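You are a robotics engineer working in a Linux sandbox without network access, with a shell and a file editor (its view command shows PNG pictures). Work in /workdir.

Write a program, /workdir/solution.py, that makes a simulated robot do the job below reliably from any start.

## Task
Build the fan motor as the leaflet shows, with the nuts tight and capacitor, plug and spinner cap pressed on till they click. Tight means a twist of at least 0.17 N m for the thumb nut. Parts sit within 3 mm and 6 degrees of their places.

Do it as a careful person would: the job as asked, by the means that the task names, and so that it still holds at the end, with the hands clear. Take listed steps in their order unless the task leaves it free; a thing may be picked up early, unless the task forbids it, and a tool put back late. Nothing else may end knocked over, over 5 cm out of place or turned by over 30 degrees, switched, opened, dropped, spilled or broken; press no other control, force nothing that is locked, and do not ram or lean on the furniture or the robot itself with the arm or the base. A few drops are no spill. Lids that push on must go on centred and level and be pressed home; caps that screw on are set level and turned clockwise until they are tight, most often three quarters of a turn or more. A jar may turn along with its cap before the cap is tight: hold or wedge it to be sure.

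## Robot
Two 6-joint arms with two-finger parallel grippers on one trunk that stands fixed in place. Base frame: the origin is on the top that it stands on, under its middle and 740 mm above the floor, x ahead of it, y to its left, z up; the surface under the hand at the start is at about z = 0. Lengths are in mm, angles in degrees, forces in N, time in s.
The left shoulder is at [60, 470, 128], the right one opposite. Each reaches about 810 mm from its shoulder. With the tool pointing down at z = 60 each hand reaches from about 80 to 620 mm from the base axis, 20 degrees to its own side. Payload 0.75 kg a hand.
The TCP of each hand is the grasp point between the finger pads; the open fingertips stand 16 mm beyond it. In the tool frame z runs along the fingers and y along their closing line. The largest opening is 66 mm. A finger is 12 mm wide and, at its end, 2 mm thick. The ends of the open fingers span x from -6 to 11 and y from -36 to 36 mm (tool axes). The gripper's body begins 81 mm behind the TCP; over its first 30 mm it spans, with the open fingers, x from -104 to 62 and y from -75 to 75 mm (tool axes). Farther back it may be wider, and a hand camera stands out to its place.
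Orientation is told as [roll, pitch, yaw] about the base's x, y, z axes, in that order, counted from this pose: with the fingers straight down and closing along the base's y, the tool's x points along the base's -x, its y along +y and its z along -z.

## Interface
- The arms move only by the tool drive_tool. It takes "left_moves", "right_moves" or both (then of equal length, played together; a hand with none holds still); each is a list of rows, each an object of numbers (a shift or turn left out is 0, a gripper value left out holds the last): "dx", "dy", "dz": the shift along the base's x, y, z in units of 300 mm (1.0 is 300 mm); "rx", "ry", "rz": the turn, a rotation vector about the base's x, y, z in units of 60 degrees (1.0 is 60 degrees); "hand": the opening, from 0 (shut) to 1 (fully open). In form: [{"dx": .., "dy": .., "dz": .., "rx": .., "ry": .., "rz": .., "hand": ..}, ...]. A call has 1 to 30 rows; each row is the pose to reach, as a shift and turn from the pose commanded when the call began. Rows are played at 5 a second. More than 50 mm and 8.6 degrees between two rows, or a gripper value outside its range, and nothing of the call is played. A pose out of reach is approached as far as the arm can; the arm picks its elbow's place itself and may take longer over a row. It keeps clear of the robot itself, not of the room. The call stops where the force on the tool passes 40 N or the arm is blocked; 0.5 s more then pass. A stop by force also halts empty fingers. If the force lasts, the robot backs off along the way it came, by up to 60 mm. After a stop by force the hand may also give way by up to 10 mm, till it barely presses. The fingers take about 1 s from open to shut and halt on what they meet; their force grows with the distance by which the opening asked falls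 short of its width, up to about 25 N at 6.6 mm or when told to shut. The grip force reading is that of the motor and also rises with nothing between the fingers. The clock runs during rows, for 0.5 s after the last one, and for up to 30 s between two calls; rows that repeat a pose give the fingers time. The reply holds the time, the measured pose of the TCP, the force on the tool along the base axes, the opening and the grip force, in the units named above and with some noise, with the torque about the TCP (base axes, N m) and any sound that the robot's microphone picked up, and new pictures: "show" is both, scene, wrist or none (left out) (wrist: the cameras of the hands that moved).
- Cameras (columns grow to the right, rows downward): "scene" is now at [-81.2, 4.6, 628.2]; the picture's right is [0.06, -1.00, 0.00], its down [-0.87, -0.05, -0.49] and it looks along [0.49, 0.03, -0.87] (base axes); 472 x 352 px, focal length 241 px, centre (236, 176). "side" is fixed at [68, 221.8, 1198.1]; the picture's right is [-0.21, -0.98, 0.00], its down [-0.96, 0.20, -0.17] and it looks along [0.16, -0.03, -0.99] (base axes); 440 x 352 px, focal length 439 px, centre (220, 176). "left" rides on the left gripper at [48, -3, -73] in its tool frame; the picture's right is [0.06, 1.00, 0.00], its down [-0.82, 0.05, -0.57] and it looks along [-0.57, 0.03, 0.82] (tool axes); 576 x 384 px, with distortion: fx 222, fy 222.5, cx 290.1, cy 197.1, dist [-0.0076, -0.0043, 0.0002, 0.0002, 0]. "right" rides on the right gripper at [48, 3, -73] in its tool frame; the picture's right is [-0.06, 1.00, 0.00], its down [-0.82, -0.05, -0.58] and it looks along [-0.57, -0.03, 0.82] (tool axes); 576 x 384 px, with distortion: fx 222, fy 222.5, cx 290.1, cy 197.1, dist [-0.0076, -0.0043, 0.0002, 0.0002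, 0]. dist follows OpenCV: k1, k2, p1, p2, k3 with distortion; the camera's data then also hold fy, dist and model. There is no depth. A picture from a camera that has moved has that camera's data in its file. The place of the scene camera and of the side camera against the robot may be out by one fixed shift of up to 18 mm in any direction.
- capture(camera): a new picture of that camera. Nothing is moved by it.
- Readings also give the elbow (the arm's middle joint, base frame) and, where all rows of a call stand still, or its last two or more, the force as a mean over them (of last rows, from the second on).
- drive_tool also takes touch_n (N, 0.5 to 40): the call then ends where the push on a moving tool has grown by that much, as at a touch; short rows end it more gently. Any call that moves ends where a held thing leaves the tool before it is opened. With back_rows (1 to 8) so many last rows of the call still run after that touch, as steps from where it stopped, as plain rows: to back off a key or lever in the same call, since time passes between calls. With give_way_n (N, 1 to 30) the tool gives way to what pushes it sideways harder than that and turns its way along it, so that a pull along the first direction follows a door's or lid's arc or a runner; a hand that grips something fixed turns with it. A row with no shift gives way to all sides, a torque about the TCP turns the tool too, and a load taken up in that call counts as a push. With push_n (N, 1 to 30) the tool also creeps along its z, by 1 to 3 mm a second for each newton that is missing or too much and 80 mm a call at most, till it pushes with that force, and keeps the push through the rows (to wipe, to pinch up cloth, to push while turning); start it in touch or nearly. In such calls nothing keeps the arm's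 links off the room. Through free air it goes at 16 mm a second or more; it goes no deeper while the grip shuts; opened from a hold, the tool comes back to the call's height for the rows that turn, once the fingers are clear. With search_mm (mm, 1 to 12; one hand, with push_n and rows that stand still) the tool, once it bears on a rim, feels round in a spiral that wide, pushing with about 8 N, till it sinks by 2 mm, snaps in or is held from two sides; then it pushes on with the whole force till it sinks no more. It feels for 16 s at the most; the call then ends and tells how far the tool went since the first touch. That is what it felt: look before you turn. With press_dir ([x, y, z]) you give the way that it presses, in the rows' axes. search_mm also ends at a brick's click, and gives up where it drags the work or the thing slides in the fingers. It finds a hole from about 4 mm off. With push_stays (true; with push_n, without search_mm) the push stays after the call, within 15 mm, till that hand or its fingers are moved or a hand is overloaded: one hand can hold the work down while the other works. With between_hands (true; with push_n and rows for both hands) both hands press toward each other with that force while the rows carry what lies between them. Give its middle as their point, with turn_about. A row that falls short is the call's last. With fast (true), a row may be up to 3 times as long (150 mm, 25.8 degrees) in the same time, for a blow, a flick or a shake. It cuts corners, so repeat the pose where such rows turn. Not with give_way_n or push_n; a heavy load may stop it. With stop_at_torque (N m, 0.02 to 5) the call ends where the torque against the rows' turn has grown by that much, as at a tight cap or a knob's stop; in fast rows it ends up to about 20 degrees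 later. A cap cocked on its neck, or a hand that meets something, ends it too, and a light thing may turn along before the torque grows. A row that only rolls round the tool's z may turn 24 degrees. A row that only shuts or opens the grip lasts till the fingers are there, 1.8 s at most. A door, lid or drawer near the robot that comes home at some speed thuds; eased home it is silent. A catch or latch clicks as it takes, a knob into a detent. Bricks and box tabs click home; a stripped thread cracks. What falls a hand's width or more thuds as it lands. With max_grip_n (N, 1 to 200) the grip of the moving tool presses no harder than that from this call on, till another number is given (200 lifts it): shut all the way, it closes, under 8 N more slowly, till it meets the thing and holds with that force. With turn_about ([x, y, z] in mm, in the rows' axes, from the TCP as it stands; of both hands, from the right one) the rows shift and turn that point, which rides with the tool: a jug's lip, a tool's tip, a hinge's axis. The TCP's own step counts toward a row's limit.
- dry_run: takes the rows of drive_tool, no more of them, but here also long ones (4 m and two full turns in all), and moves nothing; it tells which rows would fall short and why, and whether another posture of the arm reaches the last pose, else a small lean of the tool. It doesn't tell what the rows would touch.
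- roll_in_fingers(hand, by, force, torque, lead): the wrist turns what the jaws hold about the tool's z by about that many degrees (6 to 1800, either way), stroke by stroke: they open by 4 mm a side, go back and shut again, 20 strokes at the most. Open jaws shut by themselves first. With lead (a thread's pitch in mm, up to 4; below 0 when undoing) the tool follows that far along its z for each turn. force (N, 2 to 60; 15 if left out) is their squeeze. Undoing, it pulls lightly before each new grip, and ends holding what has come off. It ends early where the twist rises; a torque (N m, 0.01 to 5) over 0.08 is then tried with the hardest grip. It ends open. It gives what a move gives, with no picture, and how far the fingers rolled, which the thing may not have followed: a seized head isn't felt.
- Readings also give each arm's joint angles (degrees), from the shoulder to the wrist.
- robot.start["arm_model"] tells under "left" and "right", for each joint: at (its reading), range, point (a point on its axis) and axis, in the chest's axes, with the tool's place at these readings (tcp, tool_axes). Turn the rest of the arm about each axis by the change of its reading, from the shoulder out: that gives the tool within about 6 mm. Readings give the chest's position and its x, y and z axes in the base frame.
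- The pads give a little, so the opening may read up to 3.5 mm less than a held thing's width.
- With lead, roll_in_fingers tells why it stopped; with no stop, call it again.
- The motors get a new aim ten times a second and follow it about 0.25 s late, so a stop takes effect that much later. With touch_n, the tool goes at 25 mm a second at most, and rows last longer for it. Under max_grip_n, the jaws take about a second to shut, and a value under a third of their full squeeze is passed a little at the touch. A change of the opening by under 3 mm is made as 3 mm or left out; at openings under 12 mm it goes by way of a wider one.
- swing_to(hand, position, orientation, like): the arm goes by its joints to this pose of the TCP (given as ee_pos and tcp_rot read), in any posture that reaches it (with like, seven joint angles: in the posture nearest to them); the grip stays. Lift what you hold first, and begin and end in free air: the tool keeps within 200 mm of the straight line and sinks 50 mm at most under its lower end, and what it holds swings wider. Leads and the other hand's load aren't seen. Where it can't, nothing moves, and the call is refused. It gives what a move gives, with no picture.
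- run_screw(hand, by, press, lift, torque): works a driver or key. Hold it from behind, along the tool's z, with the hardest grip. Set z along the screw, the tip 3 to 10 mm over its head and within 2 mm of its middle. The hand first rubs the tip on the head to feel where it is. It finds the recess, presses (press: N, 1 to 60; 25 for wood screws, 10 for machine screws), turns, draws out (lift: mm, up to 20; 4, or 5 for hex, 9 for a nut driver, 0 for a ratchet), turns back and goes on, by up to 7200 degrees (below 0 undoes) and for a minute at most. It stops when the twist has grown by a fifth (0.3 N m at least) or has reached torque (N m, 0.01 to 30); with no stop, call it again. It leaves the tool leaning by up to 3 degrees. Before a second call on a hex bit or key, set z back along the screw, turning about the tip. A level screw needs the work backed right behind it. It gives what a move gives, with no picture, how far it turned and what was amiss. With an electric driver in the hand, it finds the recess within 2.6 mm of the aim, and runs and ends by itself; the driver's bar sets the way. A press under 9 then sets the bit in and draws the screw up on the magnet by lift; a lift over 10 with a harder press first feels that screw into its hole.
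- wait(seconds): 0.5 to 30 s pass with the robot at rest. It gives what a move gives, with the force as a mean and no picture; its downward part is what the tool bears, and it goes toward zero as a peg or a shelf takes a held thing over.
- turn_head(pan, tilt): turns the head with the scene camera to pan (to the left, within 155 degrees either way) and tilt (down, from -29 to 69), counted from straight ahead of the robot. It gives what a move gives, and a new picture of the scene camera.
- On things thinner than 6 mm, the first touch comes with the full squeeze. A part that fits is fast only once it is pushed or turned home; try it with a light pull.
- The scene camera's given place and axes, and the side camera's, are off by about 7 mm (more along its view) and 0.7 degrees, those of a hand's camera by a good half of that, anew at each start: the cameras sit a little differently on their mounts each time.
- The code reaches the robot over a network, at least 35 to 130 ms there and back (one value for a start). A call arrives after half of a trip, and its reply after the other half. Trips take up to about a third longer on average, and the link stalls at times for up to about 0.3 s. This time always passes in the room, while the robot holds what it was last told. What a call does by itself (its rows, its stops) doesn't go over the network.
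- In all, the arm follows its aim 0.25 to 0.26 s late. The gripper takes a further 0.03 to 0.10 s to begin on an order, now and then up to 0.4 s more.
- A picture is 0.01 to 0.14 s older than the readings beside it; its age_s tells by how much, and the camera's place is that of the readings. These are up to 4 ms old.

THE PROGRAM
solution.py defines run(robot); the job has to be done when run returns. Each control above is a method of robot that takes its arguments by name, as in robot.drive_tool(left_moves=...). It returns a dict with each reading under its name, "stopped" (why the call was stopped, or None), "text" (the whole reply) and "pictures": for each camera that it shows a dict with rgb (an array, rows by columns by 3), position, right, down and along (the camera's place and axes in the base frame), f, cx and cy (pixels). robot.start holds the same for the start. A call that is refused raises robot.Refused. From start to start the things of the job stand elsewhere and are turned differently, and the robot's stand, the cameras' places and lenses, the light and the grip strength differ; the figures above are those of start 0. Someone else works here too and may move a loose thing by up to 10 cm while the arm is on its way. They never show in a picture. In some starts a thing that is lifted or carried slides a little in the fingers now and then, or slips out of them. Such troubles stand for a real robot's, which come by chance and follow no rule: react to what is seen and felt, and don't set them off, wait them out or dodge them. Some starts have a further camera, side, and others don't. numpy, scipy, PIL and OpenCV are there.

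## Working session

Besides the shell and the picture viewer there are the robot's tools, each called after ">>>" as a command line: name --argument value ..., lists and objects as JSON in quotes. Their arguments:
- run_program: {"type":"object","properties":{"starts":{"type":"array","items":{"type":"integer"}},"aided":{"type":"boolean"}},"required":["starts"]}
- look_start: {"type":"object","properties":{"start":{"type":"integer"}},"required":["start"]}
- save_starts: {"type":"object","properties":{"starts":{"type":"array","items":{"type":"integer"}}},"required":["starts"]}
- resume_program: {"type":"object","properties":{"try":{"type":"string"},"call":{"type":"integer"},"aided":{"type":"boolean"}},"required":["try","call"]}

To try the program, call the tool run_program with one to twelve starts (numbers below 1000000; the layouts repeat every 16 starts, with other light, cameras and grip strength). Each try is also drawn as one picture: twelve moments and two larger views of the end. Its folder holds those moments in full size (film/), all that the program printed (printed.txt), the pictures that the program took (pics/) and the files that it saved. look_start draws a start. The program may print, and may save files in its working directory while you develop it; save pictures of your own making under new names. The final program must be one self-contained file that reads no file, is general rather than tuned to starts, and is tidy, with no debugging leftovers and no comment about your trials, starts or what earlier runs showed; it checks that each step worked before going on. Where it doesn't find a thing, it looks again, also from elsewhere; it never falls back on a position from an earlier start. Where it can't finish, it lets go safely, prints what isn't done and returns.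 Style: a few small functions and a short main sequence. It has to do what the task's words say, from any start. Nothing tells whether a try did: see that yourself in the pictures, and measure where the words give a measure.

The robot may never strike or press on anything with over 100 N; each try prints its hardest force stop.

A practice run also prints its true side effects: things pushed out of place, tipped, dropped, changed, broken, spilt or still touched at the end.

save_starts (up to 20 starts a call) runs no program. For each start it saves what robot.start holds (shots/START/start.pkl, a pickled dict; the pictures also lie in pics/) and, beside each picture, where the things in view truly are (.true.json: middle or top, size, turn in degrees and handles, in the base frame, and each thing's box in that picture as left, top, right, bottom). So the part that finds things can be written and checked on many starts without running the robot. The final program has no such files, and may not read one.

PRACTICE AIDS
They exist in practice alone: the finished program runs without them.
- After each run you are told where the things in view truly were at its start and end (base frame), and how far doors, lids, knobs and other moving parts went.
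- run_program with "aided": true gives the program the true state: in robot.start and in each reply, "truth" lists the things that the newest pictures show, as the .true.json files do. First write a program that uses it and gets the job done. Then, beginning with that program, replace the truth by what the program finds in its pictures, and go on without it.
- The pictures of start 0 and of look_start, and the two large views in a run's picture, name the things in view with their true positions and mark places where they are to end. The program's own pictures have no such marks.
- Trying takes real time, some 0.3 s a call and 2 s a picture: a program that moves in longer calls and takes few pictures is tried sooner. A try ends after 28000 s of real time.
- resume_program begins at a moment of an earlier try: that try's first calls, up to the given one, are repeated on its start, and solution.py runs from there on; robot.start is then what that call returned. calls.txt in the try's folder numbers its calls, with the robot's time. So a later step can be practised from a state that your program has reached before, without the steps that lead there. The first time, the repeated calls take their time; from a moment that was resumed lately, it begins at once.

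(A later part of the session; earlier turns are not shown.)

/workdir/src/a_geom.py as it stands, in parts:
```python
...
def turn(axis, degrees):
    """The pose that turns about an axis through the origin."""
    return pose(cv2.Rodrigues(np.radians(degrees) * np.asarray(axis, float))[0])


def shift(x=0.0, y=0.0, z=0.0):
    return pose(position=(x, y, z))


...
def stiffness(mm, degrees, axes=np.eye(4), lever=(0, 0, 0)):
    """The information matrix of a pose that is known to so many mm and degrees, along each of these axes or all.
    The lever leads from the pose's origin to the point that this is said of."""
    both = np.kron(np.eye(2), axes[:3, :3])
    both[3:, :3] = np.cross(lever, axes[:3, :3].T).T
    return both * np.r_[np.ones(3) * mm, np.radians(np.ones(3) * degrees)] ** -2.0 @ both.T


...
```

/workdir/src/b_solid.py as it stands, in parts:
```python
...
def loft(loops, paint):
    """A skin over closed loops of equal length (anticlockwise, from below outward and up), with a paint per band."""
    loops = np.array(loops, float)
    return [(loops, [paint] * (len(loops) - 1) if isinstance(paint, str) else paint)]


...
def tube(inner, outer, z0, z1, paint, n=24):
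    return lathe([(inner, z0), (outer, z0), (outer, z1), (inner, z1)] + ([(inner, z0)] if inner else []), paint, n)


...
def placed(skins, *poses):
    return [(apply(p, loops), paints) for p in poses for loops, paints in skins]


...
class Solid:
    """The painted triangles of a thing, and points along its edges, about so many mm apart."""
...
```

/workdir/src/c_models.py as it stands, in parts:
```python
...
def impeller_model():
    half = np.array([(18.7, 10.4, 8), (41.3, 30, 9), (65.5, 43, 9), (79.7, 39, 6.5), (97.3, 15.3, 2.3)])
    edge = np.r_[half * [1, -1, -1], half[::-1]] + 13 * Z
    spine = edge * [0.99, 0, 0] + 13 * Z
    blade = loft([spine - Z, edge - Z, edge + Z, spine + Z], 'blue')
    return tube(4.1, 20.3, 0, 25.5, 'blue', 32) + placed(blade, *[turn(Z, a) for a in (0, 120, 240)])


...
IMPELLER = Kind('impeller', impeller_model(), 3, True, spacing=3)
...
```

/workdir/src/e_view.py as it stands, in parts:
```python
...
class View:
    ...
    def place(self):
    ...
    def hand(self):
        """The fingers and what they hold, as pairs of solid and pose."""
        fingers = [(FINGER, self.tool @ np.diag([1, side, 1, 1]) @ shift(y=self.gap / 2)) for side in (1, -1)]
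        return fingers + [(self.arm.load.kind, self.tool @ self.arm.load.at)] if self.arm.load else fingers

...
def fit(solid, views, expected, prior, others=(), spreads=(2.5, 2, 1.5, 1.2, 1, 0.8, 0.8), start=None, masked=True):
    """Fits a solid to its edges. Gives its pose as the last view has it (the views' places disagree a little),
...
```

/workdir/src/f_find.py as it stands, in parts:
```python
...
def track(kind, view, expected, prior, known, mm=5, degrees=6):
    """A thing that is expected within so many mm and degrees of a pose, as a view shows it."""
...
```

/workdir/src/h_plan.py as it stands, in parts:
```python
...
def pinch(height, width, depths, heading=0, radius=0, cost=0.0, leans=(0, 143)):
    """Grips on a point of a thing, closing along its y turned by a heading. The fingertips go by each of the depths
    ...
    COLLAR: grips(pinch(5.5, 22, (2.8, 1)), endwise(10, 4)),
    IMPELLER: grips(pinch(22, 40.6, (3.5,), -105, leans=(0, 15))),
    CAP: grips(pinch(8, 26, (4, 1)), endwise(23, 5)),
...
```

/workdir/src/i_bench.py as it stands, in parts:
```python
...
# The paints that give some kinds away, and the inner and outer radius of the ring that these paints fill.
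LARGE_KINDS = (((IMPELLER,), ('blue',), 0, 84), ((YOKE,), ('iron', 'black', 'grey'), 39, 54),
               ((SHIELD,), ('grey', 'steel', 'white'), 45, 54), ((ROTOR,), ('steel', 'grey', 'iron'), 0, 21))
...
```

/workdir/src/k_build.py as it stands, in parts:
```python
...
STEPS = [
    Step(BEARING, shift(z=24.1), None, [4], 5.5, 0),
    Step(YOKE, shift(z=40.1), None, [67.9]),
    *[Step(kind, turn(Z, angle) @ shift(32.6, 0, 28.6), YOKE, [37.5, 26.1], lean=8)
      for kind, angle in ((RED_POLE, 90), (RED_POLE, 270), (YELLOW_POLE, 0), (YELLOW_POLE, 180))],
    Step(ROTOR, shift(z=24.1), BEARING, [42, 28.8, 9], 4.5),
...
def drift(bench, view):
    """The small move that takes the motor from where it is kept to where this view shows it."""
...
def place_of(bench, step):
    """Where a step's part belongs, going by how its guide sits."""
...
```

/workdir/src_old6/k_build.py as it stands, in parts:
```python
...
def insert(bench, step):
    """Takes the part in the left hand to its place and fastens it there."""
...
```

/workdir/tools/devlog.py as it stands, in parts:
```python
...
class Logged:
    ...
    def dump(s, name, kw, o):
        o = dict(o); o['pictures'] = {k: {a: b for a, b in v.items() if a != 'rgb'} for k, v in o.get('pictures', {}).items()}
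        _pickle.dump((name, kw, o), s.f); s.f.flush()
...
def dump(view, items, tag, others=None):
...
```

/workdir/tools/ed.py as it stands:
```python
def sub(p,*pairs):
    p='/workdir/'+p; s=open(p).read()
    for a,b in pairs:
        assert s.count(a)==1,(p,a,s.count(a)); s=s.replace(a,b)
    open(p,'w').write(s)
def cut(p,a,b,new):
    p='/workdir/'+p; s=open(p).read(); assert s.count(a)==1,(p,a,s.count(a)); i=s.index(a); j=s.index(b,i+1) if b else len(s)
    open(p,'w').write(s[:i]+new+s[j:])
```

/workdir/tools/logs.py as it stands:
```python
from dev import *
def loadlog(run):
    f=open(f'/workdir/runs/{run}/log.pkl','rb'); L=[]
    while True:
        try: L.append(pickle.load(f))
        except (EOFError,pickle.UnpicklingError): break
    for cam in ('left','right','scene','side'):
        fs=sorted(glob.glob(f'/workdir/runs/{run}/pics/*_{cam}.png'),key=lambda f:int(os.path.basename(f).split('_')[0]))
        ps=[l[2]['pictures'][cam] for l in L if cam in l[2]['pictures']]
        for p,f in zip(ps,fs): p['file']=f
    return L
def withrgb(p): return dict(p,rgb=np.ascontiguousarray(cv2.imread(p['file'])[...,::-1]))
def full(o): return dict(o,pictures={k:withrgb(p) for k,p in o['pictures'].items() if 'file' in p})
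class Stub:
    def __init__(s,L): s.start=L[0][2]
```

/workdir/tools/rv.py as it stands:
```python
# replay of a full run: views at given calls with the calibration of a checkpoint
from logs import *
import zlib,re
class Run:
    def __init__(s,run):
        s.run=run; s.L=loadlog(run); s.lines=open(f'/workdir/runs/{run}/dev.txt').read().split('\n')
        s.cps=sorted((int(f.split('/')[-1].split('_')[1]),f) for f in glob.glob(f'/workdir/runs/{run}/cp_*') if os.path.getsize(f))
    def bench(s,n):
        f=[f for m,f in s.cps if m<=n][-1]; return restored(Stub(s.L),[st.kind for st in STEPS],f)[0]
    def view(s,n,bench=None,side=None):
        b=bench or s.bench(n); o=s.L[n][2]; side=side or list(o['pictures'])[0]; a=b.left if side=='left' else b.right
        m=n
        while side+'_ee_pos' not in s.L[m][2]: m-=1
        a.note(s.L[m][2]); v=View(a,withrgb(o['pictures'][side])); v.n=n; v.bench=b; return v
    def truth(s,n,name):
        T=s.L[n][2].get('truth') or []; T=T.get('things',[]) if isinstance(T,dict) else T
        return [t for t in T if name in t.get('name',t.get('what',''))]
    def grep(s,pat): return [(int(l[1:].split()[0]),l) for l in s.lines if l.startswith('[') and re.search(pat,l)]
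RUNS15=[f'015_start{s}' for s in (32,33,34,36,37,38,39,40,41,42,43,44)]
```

```bash
cd /workdir; cat tools/ds.py | head -20; for s in 45 48 49 50 52 53 55 57 58 59; do echo "== $s"; sed -n '/STEP 17/,/STEP 18/p' runs/018_start$s/dev.txt | grep -E "refit|hold imp|SEEN|PECK|TAMPED|MISHAP" | awk '/hold/{h++; if(h>2) next} /PECK/{p++; if(p>1 && !/IN/) next} {n++; if(n<=9) print}' | cut -c1-170; done
```

```text
# montage of dump pictures by call number: ds.py RUN START lo hi [tags regex] [cols] [scale]
import sys,re,glob,cv2,numpy as np
sys.path.insert(0,'/workdir/tools'); from mont import mont
def dumps(run,st):
    L=[l for l in open(f'/workdir/runs/{run}_start{st}/dev.txt') if re.search(r'\]\s+(base share|guide |SEEN|refit|hold )',l)]
    F=sorted(glob.glob(f'/workdir/runs/{run}_start{st}/d_*.jpg'),key=lambda f:int(f.split('/')[-1].split('_')[1]))
    return [(int(l[1:].split()[0]),f,l) for l,f in zip(L,F)]
if __name__=='__main__':
    run,st,lo,hi=sys.argv[1:5]; tags=sys.argv[5] if len(sys.argv)>5 else '.'; cols=int(sys.argv[6]) if len(sys.argv)>6 else 4; sc=float(sys.argv[7]) if len(sys.argv)>7 else 1
    F=[f for n,f,l in dumps(run,st) if int(lo)<=n<=int(hi) and re.search(tags,f.split('/')[-1])][:24]
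    mont(F,'/workdir/view/m.png',cols,sc,labels=['']*len(F)); print(len(F))
== 45
[1415 3197s]    refit impeller q 0.93 [-0.03  0.01] [ 1.81  0.24  0.35 -0.4   0.71 -0.35]
[1419 3203s]    hold impeller gap 39.7 len 1376 [0.51] [ 0.52  0.25  0.03 -0.3   0.3  -0.08] TRUE [-11.8  18.1  -2.6] tilt 0
[1422 3216s]    hold impeller gap 39.7 len 1298 [0.4] [ 0.17 -0.14  6.21  0.38  1.04  0.23] TRUE [ 0.1 -1.3 -2.2] tilt 1
[1428 3227s]  PECK impeller (0, 0) height 2.7 IN
[1430 3230s]  SEEN impeller released at 2.8 [0.77 0.77 0.06] [ 0.04  0.39  3.36 -0.1   0.05  0.02] OFF TRUE [-0.  -1.1 -3.1] tilt 0
[1440 3243s]   TAMPED 2.4
[1442 3246s]  SEEN impeller released at 2.4 [0.79 0.76 0.06] [ 0.17  0.62  3.35 -0.38  0.23 -0.44] OFF TRUE [-0.  -1.2 -2.9] tilt 0
[1452 3259s]   TAMPED 3.1
[1454 3262s]  SEEN impeller released at 3.1 [0.82 0.82 0.29] [-0.    0.81  3.31 -0.32 -0.31 -1.2 ] OFF TRUE [ 0.4 -1.4 -2.8] tilt 1
== 48
[862 2034s]    refit impeller q 0.92 [0.14 0.11] [ 1.86  1.78 -0.41 -0.47  0.27 -0.03]
[867 2042s]    hold impeller gap 40.8 len 1595 [0.16] [-12.31   0.53  -4.25   0.22 -35.73   0.95] TRUE [-1.   7.   1.6] tilt 9
[870 2055s]    hold impeller gap 40.8 len 1603 [0.16] [-12.2    0.18  -4.49  -0.04 -35.54   1.12] TRUE [0.9 6.5 2. ] tilt 9
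[875 2061s]  PECK impeller (0, 0) height 40.2 blocked 0.8
[931 2137s] MISHAP the impeller would not go in None
[938 2153s]    refit impeller q 0.89 [0.11 0.14] [-9.66 -4.95  2.43 -0.53 -0.08  2.56]
[939 2156s]    refit impeller q 0.94 [0.16 0.11] [-0.34  0.51  0.9   0.44 -0.16 -0.  ]
[954 2185s]  PECK impeller (0, 0) height 2.8 IN
[956 2188s]  SEEN impeller released at 2.6 [0.87 0.87 0.05] [ 0.27  1.17  3.23  0.23 -0.67  0.37] OFF TRUE [-1.9  1.6 -2.9] tilt 1
== 49
[1160 3383s]    refit impeller q 0.99 [0.01 0.03] [ 0.37  0.08 -0.64 -0.74  0.34 -0.1 ]
[1166 3392s]    hold impeller gap 39.8 len 1249 [0.52] [-0.2   0.1   0.2   0.03  0.2  -0.09] TRUE [-0.  -3.4 -3.2] tilt 0
[1168 3403s]    hold impeller gap 39.7 len 1224 [0.4] [ 0.08  0.03  3.19  0.07 -0.43  0.02] TRUE [-22.9 -15.4  -2.8] tilt 1
[1176 3417s]  PECK impeller (0, 0) height 2.7 IN
[1178 3420s]  SEEN impeller released at 3.0 [0.84 0.81 0.06] [-0.35 -0.08  3.27 -0.54 -0.26  0.21] OFF TRUE [-16.4  -3.9 -20.9] tilt 1
[1187 3433s]   TAMPED 1.2
[1189 3437s]  SEEN impeller released at 1.2 [0.84 0.83 0.45] [-0.28 -0.28  3.27  0.04  0.21  0.07] OFF TRUE [-16.6  -3.6 -21. ] tilt 0
[1199 3450s]   TAMPED 0.9
[1201 3454s]  SEEN impeller released at 0.9 [0.86 0.84 0.48] [-0.15  0.01  3.41  0.1   0.34  0.14] OFF TRUE [-17.   -3.8 -20.8] tilt 0
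== 50
[1746 3467s]    refit impeller q 0.90 [-0.04  0.03] [-0.24  0.48  2.27 -0.42 -0.44 -0.21]
[1750 3474s] MISHAP the impeller slipped out of the fingers [259.54 527.81  49.54]
[1755 3495s]    refit impeller q 0.96 [0.12 0.17] [-0.39 -1.98 -0.48 -0.22  0.29 -0.01]
[1759 3502s]    hold impeller gap 40.1 len 1658 [0.35] [-0.33 -0.15  0.4  -0.07  0.13  2.98] TRUE [-12.5 -13.3  -3.3] tilt 0
[1761 3512s]    hold impeller gap 40.1 len 1645 [0.35] [ 0.15  0.03 -0.01 -0.05  0.01 -0.08] TRUE [-16.3 -11.   -1.7] tilt 1
[1768 3523s]  PECK impeller (0, 0) height 2.5 IN
[1770 3526s]  SEEN impeller released at 2.4 [0.82 0.81 0.07] [-0.72  1.68  3.5  -0.31  0.33  1.3 ] OFF TRUE [-16.7 -11.4  -2.6] tilt 1
[1780 3538s]   TAMPED 1.6
[1782 3541s]  SEEN impeller released at 1.6 [0.86 0.85 0.06] [-0.86  1.73  2.98  0.67  0.7   1.21] OFF TRUE [-16.9 -11.2  -2.3] tilt 1
== 52
[1150 2535s]    refit impeller q 0.96 [-0.03 -0.01] [ 1.62  1.89 -1.55 -0.66  0.13 -0.2 ]
[1154 2541s]    hold impeller gap 39.8 len 1290 [0.47] [ 0.28 -0.06  0.26  0.1   0.06 -0.21] TRUE [ 9.6 -4.3 -1.9] tilt 1
[1157 2553s]    hold impeller gap 39.8 len 1282 [0.46] [ 0.02  0.05 -0.02  0.06 -0.02 -0.02] TRUE [-13.1 -14.   -1.9] tilt 0
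[1164 2563s]  PECK impeller (0, 0) height 2.8 IN
[1166 2566s]  SEEN impeller released at 2.8 [0.9  0.86 0.08] [ 0.1   0.54  3.41  0.15  0.24 -0.23] OFF TRUE [-12.6 -13.3  -2.9] tilt 0
[1176 2579s]   TAMPED 1.6
[1178 2582s]  SEEN impeller released at 1.6 [0.92 0.88 0.07] [-0.18  0.46  3.69 -0.15  0.7  -0.08] OFF TRUE [-12.6 -13.4  -2.9] tilt 0
[1188 2595s]   TAMPED 2.0
[1190 2598s]  SEEN impeller released at 2.0 [0.9  0.87 0.07] [-0.29  0.51  3.67  0.21  0.32  0.06] OFF TRUE [-12.9 -13.3  -2.9] tilt 0
== 53
[1485 3318s]    refit impeller q 0.98 [-0.05  0.  ] [ 0.52  2.59  0.23 -0.5   0.37  0.11]
[1489 3325s]    hold impeller gap 39.6 len 1349 [0.45] [0.07 0.38 0.66 0.23 0.18 0.09] TRUE [-0.1 -1.1 -3.8] tilt 0
[1491 3336s]    hold impeller gap 39.6 len 1340 [0.39] [ 0.02  0.03  0.1  -0.08 -0.02  0.03] TRUE [-19.1 -11.   -2.4] tilt 1
[1501 3350s]  PECK impeller (0, 0) height 2.9 IN
[1503 3354s]  SEEN impeller released at 2.7 [0.87 0.84 0.07] [-0.01  0.65  3.45 -0.64  0.74 -4.38] OFF TRUE [-19.8  -9.1  -2.8] tilt 1
[1513 3367s]   TAMPED 1.9
[1515 3370s]  SEEN impeller released at 1.9 [0.87 0.85 0.06] [-0.04  0.64  3.74 -0.55  0.43 -4.25] OFF TRUE [-19.8  -9.   -3. ] tilt 0
[1522 3380s]   TAMPED 2.8
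[1524 3383s]  SEEN impeller released at 2.8 [0.9  0.87 0.39] [ 0.07  0.39  3.88  0.31  0.41 -4.52] OFF TRUE [-19.8  -9.3  -3.2] tilt 1
== 55
[1066 2524s]    refit impeller q 0.93 [0.19 0.17] [ 2.53  1.3  -1.44 -0.47  0.23 -0.16]
[1071 2532s]    hold impeller gap 40.7 len 1516 [0.14] [-12.     0.49  -2.74   0.93 -35.15   1.4 ] TRUE [-13.6  11.2   0.5] tilt 9
[1074 2544s]    hold impeller gap 40.7 len 1756 [0.13] [-0.1   1.15 -1.15 -2.46 -1.62 -0.61] TRUE [-14.8   9.2  -2.8] tilt 9
[1080 2552s]  PECK impeller (0, 0) height 40.3 blocked 0.9
[1092 2568s]  PECK impeller (1.1, 0) height 30.8 IN
[1094 2572s]  SEEN impeller released at 30.6 [0.9  0.87 0.25] [ 0.65  0.68  3.5   0.55 -0.6   2.02] OFF TRUE [-16.7   8.5  -2.8] tilt 1
[1104 2585s]   TAMPED 2.3
[1106 2588s]  SEEN impeller released at 2.3 [0.85 0.84 0.06] [ 0.25  0.76  3.31  0.4  -0.26  1.98] OFF TRUE [-16.5   8.3  -2.8] tilt 1
[1116 2600s]   TAMPED 2.1
== 57
[1607 3329s]    refit impeller q 0.92 [0.17 0.01] [-0.1   1.32  2.65 -0.62  0.13 -0.12]
[1611 3336s]    hold impeller gap 40.0 len 1706 [0.34] [ 0.83  0.37  0.37 -0.07  0.08  1.82] TRUE [-21.9  -9.7  -3.2] tilt 0
[1613 3347s]    hold impeller gap 40.0 len 1706 [0.32] [ 0.06 -0.02  0.06  0.02  0.04 -0.04] TRUE [-20.2  -8.5  -2. ] tilt 0
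[1621 3359s]  PECK impeller (0, 0) height 2.7 IN
[1623 3362s]  SEEN impeller released at 2.7 [0.89 0.87 0.07] [-0.06  1.06  3.66 -0.17 -0.34 -0.07] OFF TRUE [-19.6  -9.2  -2.9] tilt 0
[1633 3375s]   TAMPED 1.8
[1635 3378s]  SEEN impeller released at 1.8 [0.89 0.89 0.07] [-0.27  1.19  3.76  0.06  0.79 -0.08] OFF TRUE [-20.5  -8.5  -2.8] tilt 1
[1645 3391s]   TAMPED 1.7
[1647 3396s]  SEEN impeller released at 1.7 [0.89 0.88 0.04] [-0.15  0.63  3.6   0.43  0.63 -0.49] OFF TRUE [-20.6  -9.1  -2.6] tilt 1
== 58
[1722 3501s]    refit impeller q 0.97 [0.03 0.02] [ 0.52  1.49  0.35 -0.61  0.32 -0.27]
[1729 3511s]    hold impeller gap 40.0 len 1288 [0.52] [ 0.01  0.24  0.03  0.19  0.45 -0.02] TRUE [-9.8  3.  -2.9] tilt 0
[1732 3523s]    hold impeller gap 39.7 len 1251 [0.42] [-0.04 -0.3   2.61  0.96  0.34 -0.47] TRUE [-20.5  -7.9  -1.3] tilt 1
[1739 3535s]  PECK impeller (0, 0) height 2.9 IN
[1741 3538s]  SEEN impeller released at 2.9 [0.83 0.81 0.07] [-0.69  0.32  2.97  0.29  0.38 -0.08] OFF TRUE [-20.8  -6.9  -2.5] tilt 1
[1751 3551s]   TAMPED 2.3
[1753 3555s]  SEEN impeller released at 2.3 [0.82 0.8  0.06] [-0.52  0.6   2.89 -0.19  0.69 -0.49] OFF TRUE [-20.9  -7.   -2.3] tilt 1
[1763 3568s]   TAMPED 2.7
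[1765 3572s]  SEEN impeller released at 2.7 [0.82 0.8  0.06] [-0.67  0.29  2.97 -0.16 -0.03 -0.81] OFF TRUE [-20.6  -6.7  -2.5] tilt 0
== 59
[1056 2463s]    refit impeller q 0.87 [0.   0.01] [ 1.96  1.03 -1.03 -0.11  0.63 -0.08]
[1062 2472s]    hold impeller gap 40.3 len 1301 [0.39] [ 0.36 -1.06 -0.69  5.11  0.43  0.55] TRUE [15.9  0.2 -4.1] tilt 6
[1064 2483s]    hold impeller gap 40.3 len 1307 [0.41] [ 0.03  0.12  0.06 -0.05 -0.12 -0.03] TRUE [-25.6 -13.3  -1.5] tilt 1
[1071 2494s]  PECK impeller (0, 0) height 2.6 IN
[1073 2497s]  SEEN impeller released at 2.8 [0.85 0.82 0.08] [-0.08 -0.05  3.03 -0.03  0.08 -0.13] OFF TRUE [-18.9  -3.4 -20.5] tilt 1
[1083 2509s]   TAMPED 1.2
[1085 2512s]  SEEN impeller released at 1.2 [0.86 0.85 0.06] [-0.21 -0.5   2.9  -0.06 -0.09  3.97] OFF TRUE [-18.6  -4.  -20.2] tilt 1
[1095 2525s]   TAMPED 1.0
[1097 2529s]  SEEN impeller released at 1.0 [0.84 0.84 0.06] [ 0.01 -0.43  3.04 -0.29  0.01  5.37] OFF TRUE [-18.7  -4.3 -20.3] tilt 1
```

```bash
cd /workdir/tools; cat >> rv.py <<'EOF'
RUNS18=[f'018_start{s}' for s in (45,46,47,48,49,50,52,53,55,57,58,59)]
EOF
cat > u7.py <<'EOF'
from rv import *
C=[]
for run in RUNS18:
    R=Run(run); S=R.grep('SEEN impeller')
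    if not S: continue
    n=S[0][0]; b=R.bench(n); v=R.view(n,b); moved=drift(b,v); place=moved@place_of(b,STEPS[17]); b.loose=[p for p in b.loose if p.kind is not IMPELLER]
    best=max((track(IMPELLER,v,place@shift(z=3)@turn(Z,a),stiffness((.4,.4,3),(.7,.7,5)),[],1.5,6) for a in range(0,120,12)),key=lambda p:p.quality)
    C.append((v,best.at,place[2,3]))
    n=R.grep('refit impeller')[0][0]; b=R.bench(n); v=R.view(n,b); p=[p for p in b.loose if p.kind is IMPELLER][0]
    best=track(IMPELLER,v,p.at,stiffness(4,3),[]); C.append((v,best.at,0))
def model(p):
    r,h,mid=p[:3]; half=p[3:].reshape(5,3)
    edge = np.r_[half * [1, -1, -1], half[::-1]] + mid * Z
    spine = edge * [0.99, 0, 0] + mid * Z
    return Solid(tube(4.1, r, 0, h, 'blue', 32) + placed(loft([spine - Z, edge - Z, edge + Z, spine + Z], 'blue'), *[turn(Z, a) for a in (0, 120, 240)]),3)
half = np.array([(18.7, 10.4, 8), (41.3, 30, 9), (65.5, 43, 9), (79.7, 39, 6.5), (97.3, 15.3, 2.3)])
def ev(p,free=False):
    K=model(p); F=[]
    for v,at,z in C:
        e=at.copy(); flipped=at[2,2]<0; e[2,3]=z+(26 if flipped else 0)
        F.append(fit(K,[v],e,stiffness((2,2,4 if free else .1),(.5,.5,4)),v.hand[:2])); F[-1]=(F[-1].share,F[-1].at[2,3]-e[2,3])
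    return np.array(F)
for s in (1,1.02,1.03,1.04,1.05):
    p=np.r_[20.3*s,26,13,(half*s).ravel()]; F=ev(p,True); print(s,F[::2].mean(0),F[1::2].mean(0),ev(p)[:,0].mean())
pickle.dump([(at,z) for v,at,z in C],open('/tmp/imp.pkl','wb'))
p=np.r_[21,26,13,(half*1.03).ravel()]; best=ev(p)[:,0].mean()
import time; t=time.time()
for step in (1.2,.6,.4):
    for i in range(len(p)):
        if i in (1,2): continue
        for d in (step,-step):
            ok=False
            while True:
                q=p.copy(); q[i]+=d*(.4 if i==0 else 1); s=ev(q)[:,0].mean()
                if s<=best: break
                p,best,ok=q,s,True
            if ok: break
    print(step,best,p.round(1),time.time()-t,flush=True)
    if time.time()-t>300: break
F=ev(p,True); print(F[::2].mean(0),F[1::2].mean(0),F[:,1].round(1))
EOF
timeout 570 python3 u7.py
```

```text
   base share 0.13 len 1102 [-0.12  0.26  0.34  0.03 -0.01 -0.04]
   base share 0.10 len 676 [-0.15  0.19  0.05  0.02 -0.02 -0.04]
   base share 0.11 len 1210 [-0.54  0.15  0.15  0.03  0.04 -0.03]
   base share 0.06 len 542 [-0.35 -0.1  -0.31  0.02  0.02  0.03]
   base share 0.12 len 1035 [-0.06  0.02  0.13  0.01 -0.01 -0.02]
   base share 0.11 len 1068 [-0.05  0.6   0.    0.09 -0.02 -0.06]
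   base share 0.10 len 706 [ 0.35  0.57 -0.27  0.05 -0.08 -0.  ]
   base share 0.10 len 611 [ 0.17 -0.24 -0.34  0.01 -0.03 -0.01]
   base share 0.10 len 1195 [-0.21  0.57  0.15  0.07  0.   -0.01]
   base share 0.21 len 960 [ 0.11  0.19 -0.01  0.03  0.01  0.05]
1 [0.44 3.36] [0.53 3.34] 0.35343402404782104
1.02 [0.44 0.84] [0.53 0.86] 0.45454764865612596
1.03 [ 0.44 -0.42] [ 0.53 -0.38] 0.47466234775735305
1.04 [ 0.44 -1.69] [ 0.53 -1.63] 0.4346643120788237
1.05 [ 0.44 -2.94] [ 0.53 -2.87] 0.40384100951632085
1.2 0.4947070428568295 [ 21.   26.   13.   19.3  10.7   7.   42.5  30.9   8.1  67.5  44.3   8.1  80.9  40.2   6.7 100.2  15.8   2.4] 23.81885266304016
0.6 0.5043361865213156 [ 21.   26.   13.   19.3  10.7   7.6  42.5  30.9   8.7  67.5  44.3   8.1  81.5  40.2   6.7 100.2  15.2   2.4] 45.99336862564087
0.4 0.5058949314264628 [ 21.2  26.   13.   19.3  10.3   7.6  42.5  30.9   8.7  67.5  43.9   8.1  81.5  40.2   6.7 100.2  15.2   2.4] 65.87244701385498
[ 0.47 -0.05] [ 0.57 -0.06] [-0.1 -0.3  0.1  0.5 -0.3 -0.3  0.4  1.3  0.1 -1.3  0.1  0.5 -0.5 -1.2  0.3  0.6 -0.2  0.2 -0.5 -0.7]
```

```bash
cd /workdir; sed -n '/STEP 6/,$p' runs/018_start46/dev.txt | grep -v "trim off" | cut -c1-200 | tail -62 | grep -vE "base share|over rim|dipped"; python3 tools/ds.py 018 46 480 600 'built|refit' 5 0.8
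```

```text
[425 1140s]   spot [400.65  12.25]
[425 1140s]   spot [307.65  15.25]
[425 1140s]   spot [433.65  18.25]
[425 1140s]   spot [307.65 141.25]
[425 1140s]  fitting 0.08036782560679043 0.0 8.0 0.0
[450 1244s]   spot [ 369. -444.]
[450 1244s]   spot [ 378. -471.]
[450 1244s]   spot [ 360. -417.]
[450 1244s]   spot [  54. -354.]
[450 1244s]   spot [156. 675.]
[450 1244s]   spot [390. 147.]
[450 1244s]   spot [ 93. 354.]
[458 1285s]    STOP stopped in row 15 (left hand): the arm was blocked (hand on something outside); the commanded pose is now the measured one
[459 1286s] MISHAP the hand met something on its way None
[459 1286s]  fitting 0.056860126987349845 0.0 8.0 0.0
[484 1390s]   spot [ 366. -441.]
[484 1390s]   spot [ 378. -468.]
[484 1390s]   spot [ 360. -414.]
[484 1390s]   spot [ 87. 354.]
[484 1390s]   spot [  54. -354.]
[484 1390s]   spot [417. 663.]
[484 1390s]   spot [ 60. 354.]
[498 1452s]   spot [ 366. -444.]
[498 1452s]   spot [ 87. 354.]
[498 1452s]   spot [390. 144.]
[498 1452s]   spot [  54. -354.]
[498 1452s]   spot [417. 663.]
[498 1452s]   spot [ 60. 354.]
[498 1452s]   spot [639. 669.]
[498 1452s] INVENTORY 12 missing ['rotor']
[522 1554s]   spot [ 366. -441.]
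[522 1554s]   spot [ 378. -468.]
[522 1554s]   spot [ 357. -414.]
[522 1554s]   spot [ 87. 354.]
[522 1554s]   spot [ 60. 354.]
[522 1554s]   spot [  54. -354.]
[522 1554s]   spot [438. 129.]
[538 1628s]   spot [555. 111.]
[538 1628s]   spot [528. 108.]
[538 1628s]   spot [525. 171.]
[538 1628s]   spot [ 537. -441.]
[538 1628s]   spot [ 366. -441.]
[538 1628s]   spot [543. 138.]
[538 1628s]   spot [516. 135.]
[538 1628s] INVENTORY 12 missing ['rotor']
[562 1730s]   spot [ 369. -444.]
[562 1730s]   spot [ 378. -471.]
[562 1730s]   spot [ 360. -417.]
[562 1730s]   spot [ 90. 354.]
[562 1730s]   spot [  57. -354.]
[562 1730s]   spot [ 63. 354.]
[562 1730s]   spot [  87. -354.]
[579 1803s]   spot [ 366. -444.]
[579 1803s]   spot [390. 144.]
[579 1803s]   spot [ 90. 354.]
[579 1803s]   spot [  57. -354.]
[579 1803s]   spot [ 63. 354.]
[579 1803s]   spot [342. 144.]
[579 1803s]   spot [  87. -354.]
[579 1803s] INVENTORY 12 missing ['rotor']
[579 1803s] UNFINISHED no rotor was found
[581 1817s] END [6]Traceback (most recent call last):
  File "/workdir/tools/ds.py", line 11, in <module>
    mont(F,'/workdir/view/m.png',cols,sc,labels=['']*len(F)); print(len(F))
    ~~~~^^^^^^^^^^^^^^^^^^^^^^^^^^^^^^^^^^^^^^^^^^^^^^^^^^^^
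  File "/workdir/tools/mont.py", line 13, in mont
    h=max(i.shape[0] for i in ims); w=max(i.shape[1] for i in ims)
ValueError: max() iterable argument is empty
```

```bash
cd /workdir; cat > /tmp/e.py <<'EOF'
import sys; sys.path.insert(0,'/workdir/tools')
from ed import *
sub('src/c_models.py',("[(18.7, 10.4, 8), (41.3, 30, 9), (65.5, 43, 9), (79.7, 39, 6.5), (97.3, 15.3, 2.3)]","[(19.3, 10.4, 7.6), (42.5, 30.9, 8.7), (67.5, 44, 8.1), (81.5, 40.2, 6.7), (100.2, 15.2, 2.4)]"),
("tube(4.1, 20.3, 0, 25.5, 'blue', 32)","tube(4.2, 21, 0, 26, 'blue', 32)"))
sub('src/h_plan.py',("pinch(22, 40.6, (3.5,), -105, leans=(0, 15))","pinch(22, 42, (4.5,), -105, leans=(0, 15))"))
sub('src/i_bench.py',("('blue',), 0, 84)","('blue',), 0, 86)"))
EOF
python3 /tmp/e.py; sed -n '/STEP 6/,/425 1140s/p' runs/018_start46/dev.txt | grep -vE "trim off|base share|over rim|spot \[" | cut -c1-200 ; python3 tools/ds.py 018 46 370 430 'built|refit' 5 0.8
```

```text
[338 924s] STEP 6 rotor cpu 134
[338 924s]  fitting 0.03668533266668616 0.0 8.0 0.0
[338 924s]  plans [ inf 4.51]
[338 924s]  plan rotor [ 370.08 -380.31   70.92] move right cost 4.5 lean 0 width 8 tool tilt 0
[341 940s]    refit rotor q 0.74 [0.16 0.1 ] [-0.87  2.85 -0.96  0.11 -0.18 -0.14]
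[343 943s]    at grip [-0.39 -0.4   0.81  0.26  0.44  0.42] push 2.6
[344 944s]    gripped gap 7.6 (width 8.0) force 29.1
[345 946s]    hold rotor gap 7.6 len 731 [0.48] [ 0.09 -0.18  0.05  0.21  0.49  0.03] TRUE [0.7 1.6 0.7] tilt 1
[345 946s]   put rotor cost 1.4508631029567853 at [182. -42.   0.] axis [-0. -0.  1.]
[347 957s]    hold rotor gap 7.6 len 742 [0.45] [-0.01  0.04  0.02  0.03 -0.15 -0.13] TRUE [-1.7  0.9  1.7] tilt 1
[350 961s]    down [-0.46  1.99 -2.11  0.21  0.09 -0.13] push 0.4
[352 965s]    refit rotor q 0.69 [ 0.03 -0.01] [-0.01 -0.66 -0.75 -0.05 -0.14  1.05]
[352 965s]  plans [0.17]
[352 965s]  plan rotor [181.48 -40.87  70.25] direct left cost 0.2 lean 0 width 8 tool tilt 0
[356 982s]    refit rotor q 0.70 [0.03 0.09] [ 0.66 -1.11 -0.25 -0.18  0.26 -1.03]
[360 987s]    at grip [-0.54 -0.99  0.19  0.06  0.15  0.2 ] push -2.9
[361 989s]    gripped gap 7.6 (width 8.0) force 29.0
[362 990s]    hold rotor gap 7.6 len 763 [0.4] [ 0.52  0.29  0.04  0.01  0.62 -0.17] TRUE [-2.3  2.2  1. ] tilt 0
[364 999s]    hold rotor gap 7.6 len 761 [0.38] [-0.1  -0.65 -0.04  0.39 -0.12 -0.2 ] TRUE [-2.5  2.4  1.1] tilt 0
[370 1007s]   dipped 42 [-3.54 -0.5  34.81  0.86  0.47 -0.18] push -4.2
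[376 1013s]   dipped 28.8 [-1.61  0.78 23.51  0.91 -0.04 -0.09] push -1.9
[382 1020s]   dipped 9 [-0.04  0.16  5.65 -0.11  0.12  0.26] push -2.0
[384 1023s]   sunk [ 0.63 -0.68 -0.99 -0.34 -0.34  0.07] push 8.3
[384 1023s]  PECK rotor (0, 0) height -1.0 IN
[386 1026s]  SEEN rotor released at -0.7 [0.66 0.66 0.36 0.38 0.54] [ 0.88 -0.32 -2.5   0.06  0.47  0.15] OFF TRUE [-2.8  2.3  1.8] tilt 0
[394 1035s]   pressed 6 short by 5.5 push 8.1 None
[396 1037s]   pressed 6 short by 3.5 push -2.6 None
[396 1037s]   TAMPED -6.5
[398 1040s]  SEEN rotor released at -6.5 [0.66 0.65 0.37 0.42 0.6 ] [ 0.63 -0.02 -3.12  0.07  0.83 -1.13] OFF TRUE [-3.3  2.9  2.6] tilt 0
[398 1040s] MISHAP the rotor does not sit in its place [371.52  77.76  91.97]
[398 1040s]  fitting 0.8787120470925831 0.0 8.0 0.0
[398 1040s]  plans [0.03]
[398 1040s]  plan rotor [371.52  77.76  91.97] direct left cost 0.0 lean 0 width 8 tool tilt 1
[399 1044s]    refit rotor q 0.65 [0.22 0.14] [-0.53  0.23  2.41 -0.2  -0.27  0.72]
[404 1050s]    at grip [-3.53 -2.64 -3.53 -0.16 -0.02  0.3 ] push -2.1
[404 1050s]    gripped gap 29.7 (width 8.0) force 0.1
[406 1053s] MISHAP the fingers missed the rotor [370.65  78.25  94.38]
3
```

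View /workdir/view/m.png

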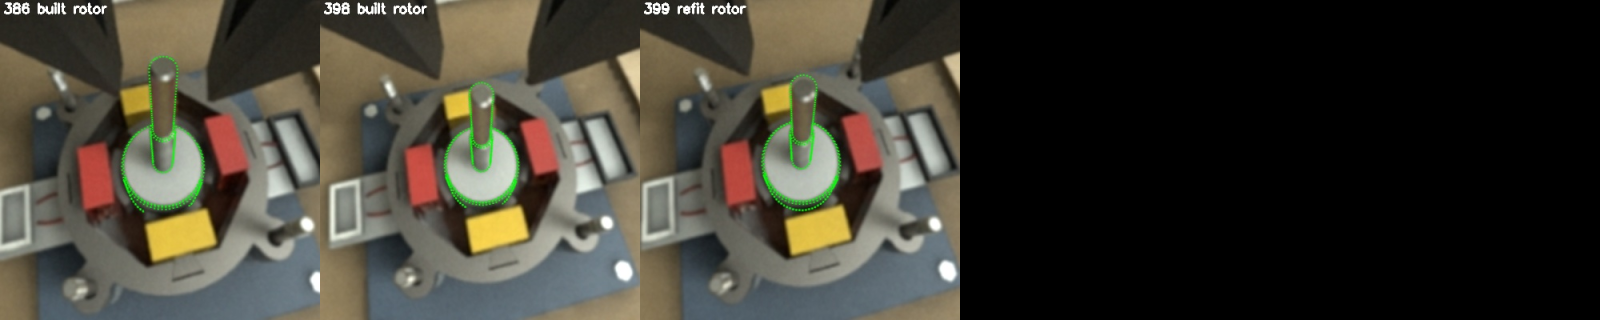

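```bash
cd /workdir; for s in 45 48 49 50 52 53 55 57 58 59; do sed -n '/STEP 6 /,/STEP 7 /p' runs/018_start$s/dev.txt | grep -E "SEEN|TAMPED|PECK|MISHAP" | cut -d']' -f2- | sed "s/^/$s/" | cut -c1-160; done; sed -n '/STEP 3 /,/STEP 4 /p' runs/018_start47/dev.txt | grep -vE "trim off|base share|over rim|fitting|spot" | cut -c1-170
```

```text
45  PECK rotor (0, 0) height 3.5 IN
45  SEEN rotor released at 3.5 [0.69 0.66 0.42 0.45 0.58] [-0.44  0.43 -3.63 -0.24 -0.18  0.  ] OFF TRUE [-1.1 -0.4  3.4] tilt 0
45   TAMPED 2.6
45  SEEN rotor released at 2.6 [0.72 0.7  0.47 0.49 0.6 ] [-0.55  0.27 -3.35 -0.15 -0.24  0.38] OFF TRUE [-0.7 -1.   2.8] tilt 0
48  PECK rotor (0, 0) height 2.5 IN
48  SEEN rotor released at 2.5 [0.7  0.68 0.37 0.5  0.6 ] [ 0.05 -0.8  -4.04  0.28  0.1  -1.44] OFF TRUE [-2.7  3.4  4. ] tilt 0
48   TAMPED 1.5
48  SEEN rotor released at 1.5 [0.73 0.7  0.39 0.47 0.59] [-0.04 -0.66 -4.    0.36  0.17 -0.56] OFF TRUE [-2.8  3.1  3.8] tilt 0
49  PECK rotor (0, 0) height 3.1 IN
49  SEEN rotor released at 3.1 [0.67 0.64 0.37 0.41 0.52] [ 0.33 -0.58 -3.91 -0.02  0.02 -0.18] OFF TRUE [-5.8 -2.6  3.6] tilt 0
49   TAMPED 0.5
49  SEEN rotor released at 0.5 [0.68 0.65 0.38 0.44 0.6 ] [ 0.24 -0.63 -3.88  0.12  0.18  0.18] OFF TRUE [-6.1 -2.5  3.7] tilt 0
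50  PECK rotor (0, 0) height 3.8 IN
50  SEEN rotor released at 4.1 [0.65 0.62 0.36 0.42 0.53] [ 0.13 -0.73 -3.25  0.48  0.73  0.82] OFF TRUE [0.9 2.1 2.8] tilt 0
50   TAMPED 0.4
50  SEEN rotor released at 0.4 [0.66 0.67 0.41 0.43 0.57] [ 0.4  -1.03 -3.72  0.19  0.3   0.85] OFF TRUE [1.3 2.1 3.3] tilt 0
52  PECK rotor (0, 0) height 2.3 IN
52  SEEN rotor released at 2.5 [0.69 0.69 0.42 0.5  0.55] [ 0.13 -0.09 -3.66  0.28  0.78  0.31] OFF TRUE [ 4.4 -1.5  3. ] tilt 0
52   TAMPED 0.2
52  SEEN rotor released at 0.2 [0.7  0.67 0.45 0.48 0.58] [ 0.24 -0.26 -4.07  0.13  0.58  1.07] OFF TRUE [ 4.6 -1.5  3.9] tilt 0
53  PECK rotor (0, 0) height 2.2 IN
53  SEEN rotor released at 2.7 [0.65] [ 0.42 -0.73 -2.38  0.24  0.68 -0.36] sits TRUE [-2.6  1.7  1.7] tilt 0
53   TAMPED 0.8
53  SEEN rotor released at 0.8 [0.65 0.66 0.42 0.44 0.58] [ 0.61 -0.66 -3.04  0.22  0.48 -0.3 ] OFF TRUE [-1.2  1.4  2.4] tilt 0
55  PECK rotor (0, 0) height 1.4 IN
55  SEEN rotor released at 1.5 [0.68 0.67 0.41 0.41 0.59] [ 0.57  0.01 -2.78  0.19  0.72 -0.16] OFF TRUE [ 1.9 -1.2  2.5] tilt 0
55   TAMPED 1.0
55  SEEN rotor released at 1.0 [0.7  0.68 0.43 0.44 0.58] [ 0.65 -0.1  -3.02  0.04  0.49 -0.15] OFF TRUE [ 2.1 -1.3  2.7] tilt 0
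57  PECK rotor (0, 0) height 3.5 IN
57  SEEN rotor released at 4.1 [0.69 0.62 0.42 0.51 0.59] [-1.04  0.16 -4.72 -0.01 -0.65 -0.18] OFF TRUE [0.  1.6 4. ] tilt 0
57   TAMPED -0.1
57  SEEN rotor released at -0.1 [0.71 0.7  0.44 0.47 0.62] [-0.95  0.19 -4.95 -0.13 -0.75  0.91] OFF TRUE [-0.2  1.3  4.3] tilt 0
58  PECK rotor (0, 0) height -0.5 IN
58  SEEN rotor released at -0.7 [0.75 0.76 0.38 0.47 0.71] [-0.05 -0.07 -2.53 -0.22  0.34 -0.58] OFF TRUE [-2.9  3.6  2.3] tilt 0
58   TAMPED 1.2
58  SEEN rotor released at 1.2 [0.77 0.76 0.41 0.46 0.7 ] [-0.06  0.1  -2.86 -0.06  0.2  -0.02] OFF TRUE [-2.6  3.6  2.6] tilt 0
59 MISHAP the rotor is no longer where it was [177.23 -39.67  71.  ]
59  PECK rotor (0, 0) height 4.1 IN
59  SEEN rotor released at 4.1 [0.72 0.67 0.43 0.53 0.63] [ 0.3  -0.92 -5.    0.35  0.4  -0.19] OFF TRUE [-7.6 -2.6  4.7] tilt 0
59   TAMPED -0.3
59  SEEN rotor released at -0.3 [0.75 0.74 0.41 0.53 0.67] [ 0.47 -1.01 -5.18  0.25  0.44 -0.5 ] OFF TRUE [-7.8 -2.3  5. ] tilt 0
[160 535s] STEP 3 red pole cpu 98
[160 535s]  plans [  inf 11.57 20.44]
[160 535s]  plan red pole [458.65  68.16  14.01] move left cost 11.6 lean 112 width 13 tool tilt 22
[163 550s]    refit red pole q 0.74 [0.66 0.65 0.63] [-0.48 -0.49  0.01  0.04 -0.09 -0.02]
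[167 556s]    at grip [-0.9   1.34  0.89 -0.41 -0.27 -0.48] push -2.0
[168 557s]    gripped gap 23.4 (width 13.2) force 31.3
[170 560s] MISHAP the fingers missed the red pole [458.17  67.67  14.05]
[173 572s]  plans [  inf 11.73 15.27]
[173 572s]  plan red pole [459.    69.7   13.76] move left cost 11.7 lean 120 width 13 tool tilt 30
[175 583s]    refit red pole q 0.66 [0.52 0.56 0.54] [-0.83  0.84  0.46 -0.09  0.17  0.27]
[179 589s]    at grip [-0.57 -0.67 -0.65  0.97  0.35 -0.06] push 0.4
[180 590s]    gripped gap 23.1 (width 13.2) force 30.7
[182 593s] MISHAP the fingers missed the red pole [458.16  70.65  14.14]
[186 609s]  plans [  inf 11.63 18.56]
[186 609s]  plan red pole [459.29  73.72  13.83] move left cost 11.6 lean 82 width 13 tool tilt 7
[187 618s]    refit red pole q 0.66 [0.63 0.7  0.64] [-0.56  0.3   0.12  0.23  0.05 -0.06]
[196 628s]    at grip [ 0.44  0.71 -2.06  0.62 -0.36  0.03] push 13.3
[197 630s]    gripped gap 12.7 (width 13.2) force 30.9
[198 631s]    hold red pole gap 12.7 len 1236 [0.26] [-1.05 -0.1   9.23  3.25 -2.21  0.93] TRUE [ 7.4 -4.7  7.4] tilt 91
[198 631s]   put red pole cost 7.41705533642318 at [357.5   48.06  26.18] axis [-1.  0.  0.]
[200 644s]    hold red pole gap 12.7 len 1439 [0.25] [-0.95  0.44  1.79 -0.35 -2.93  0.7 ] TRUE [ 7.4 -3.   8.3] tilt 88
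[203 649s]    down [ 0.89  0.54 -6.49 -0.08 -0.46  0.09] push 1.7
[205 652s]    refit red pole q 0.69 [0.6  0.75 0.66] [-0.18 -0.36 -0.27  0.58 -0.07  1.11]
[205 652s] MISHAP the red pole lies the other way round None
[205 652s]  plans [  inf  9.57 11.66]
[205 652s]  plan red pole [334.72  47.76  26.21] move left cost 9.6 lean 90 width 13 tool tilt 1
[207 663s]    refit red pole q 0.79 [0.68 0.68 0.63] [-0.17  0.29 -0.51  0.26 -0.06 -0.27]
[210 668s]    at grip [-0.37 -0.61  1.01 -0.06  0.07 -0.26] push 0.0
[211 669s]    gripped gap 24.6 (width 13.2) force 31.0
[213 672s] MISHAP the fingers missed the red pole [334.55  47.94  25.73]
[215 680s]  plans [  inf  9.89 11.69]
[215 680s]  plan red pole [334.84  48.64  25.72] move left cost 9.9 lean 90 width 13 tool tilt 1
[217 694s]    refit red pole q 0.88 [0.78 0.83 0.69] [-0.89  0.8   0.64  0.45 -0.28  0.15]
[221 699s]    at grip [ 1.14  0.7   0.15 -0.1   0.24  0.15] push -1.0
[222 701s]    gripped gap 24.9 (width 13.2) force 31.1
[224 704s] MISHAP the fingers missed the red pole [333.95  49.51  26.49]
[226 712s]  plans [  inf 10.47 11.69]
[226 712s]  plan red pole [335.07  50.04  26.44] move left cost 10.5 lean 112 width 13 tool tilt 23
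[228 724s]    refit red pole q 0.67 [0.63 0.63 0.59] [ 0.79 -0.69 -0.15  0.01  0.02 -0.12]
[231 728s]    at grip [ 0.57 -1.05  0.67  0.06  0.07 -0.4 ] push 0.0
[232 729s]    gripped gap 22.6 (width 13.2) force 31.1
[234 732s] MISHAP the fingers missed the red pole [335.87  49.3   26.27]
[234 732s] UNFINISHED the fingers missed the red pole
[234 732s] STEP 4 yellow pole cpu 145
```

```bash
cd /workdir; python3 tools/ds.py 018 47 160 234 'hold|refit' 5 0.8; grep -E "red pole" runs/018_start47/dev.txt | head -8 | cut -c1-200
```

```text
9
[66 281s]   spot [ 315. -237.] red pole q 0.69 ev 155 [ 312. -236.   25.] t0; red pole q 0.64 ev 136 [ 312. -235.   25.] t1;
[66 281s]   spot [441.  69.] red pole q 0.60 ev 136 [458.  68.  14.] t90; red pole q 0.56 ev 124 [458.  68.  14.] t92;
[66 281s]   spot [471.  63.] red pole q 0.59 ev 145 [458.  68.  14.] t90; red pole q 0.55 ev 128 [459.  69.  13.] t91;
[66 281s]   spot [423.  60.] red pole q 0.54 ev 118 [457.  68.  16.] t95;
[66 281s]   spot [423.  78.] red pole q 0.51 ev 111 [460.  69.  15.] t88;
[66 281s]   spot [474.  45.] red pole q 0.60 ev 134 [459.  68.  13.] t91; red pole q 0.55 ev 118 [458.  68.  14.] t94;
[66 281s]   spot [ 339. -240.] red pole q 0.71 ev 166 [ 312. -235.   26.] t1;
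[66 281s]   spot [477.  90.] red pole q 0.64 ev 150 [459.  68.  14.] t90; red pole q 0.53 ev 112 [459.  67.  14.] t86;
```

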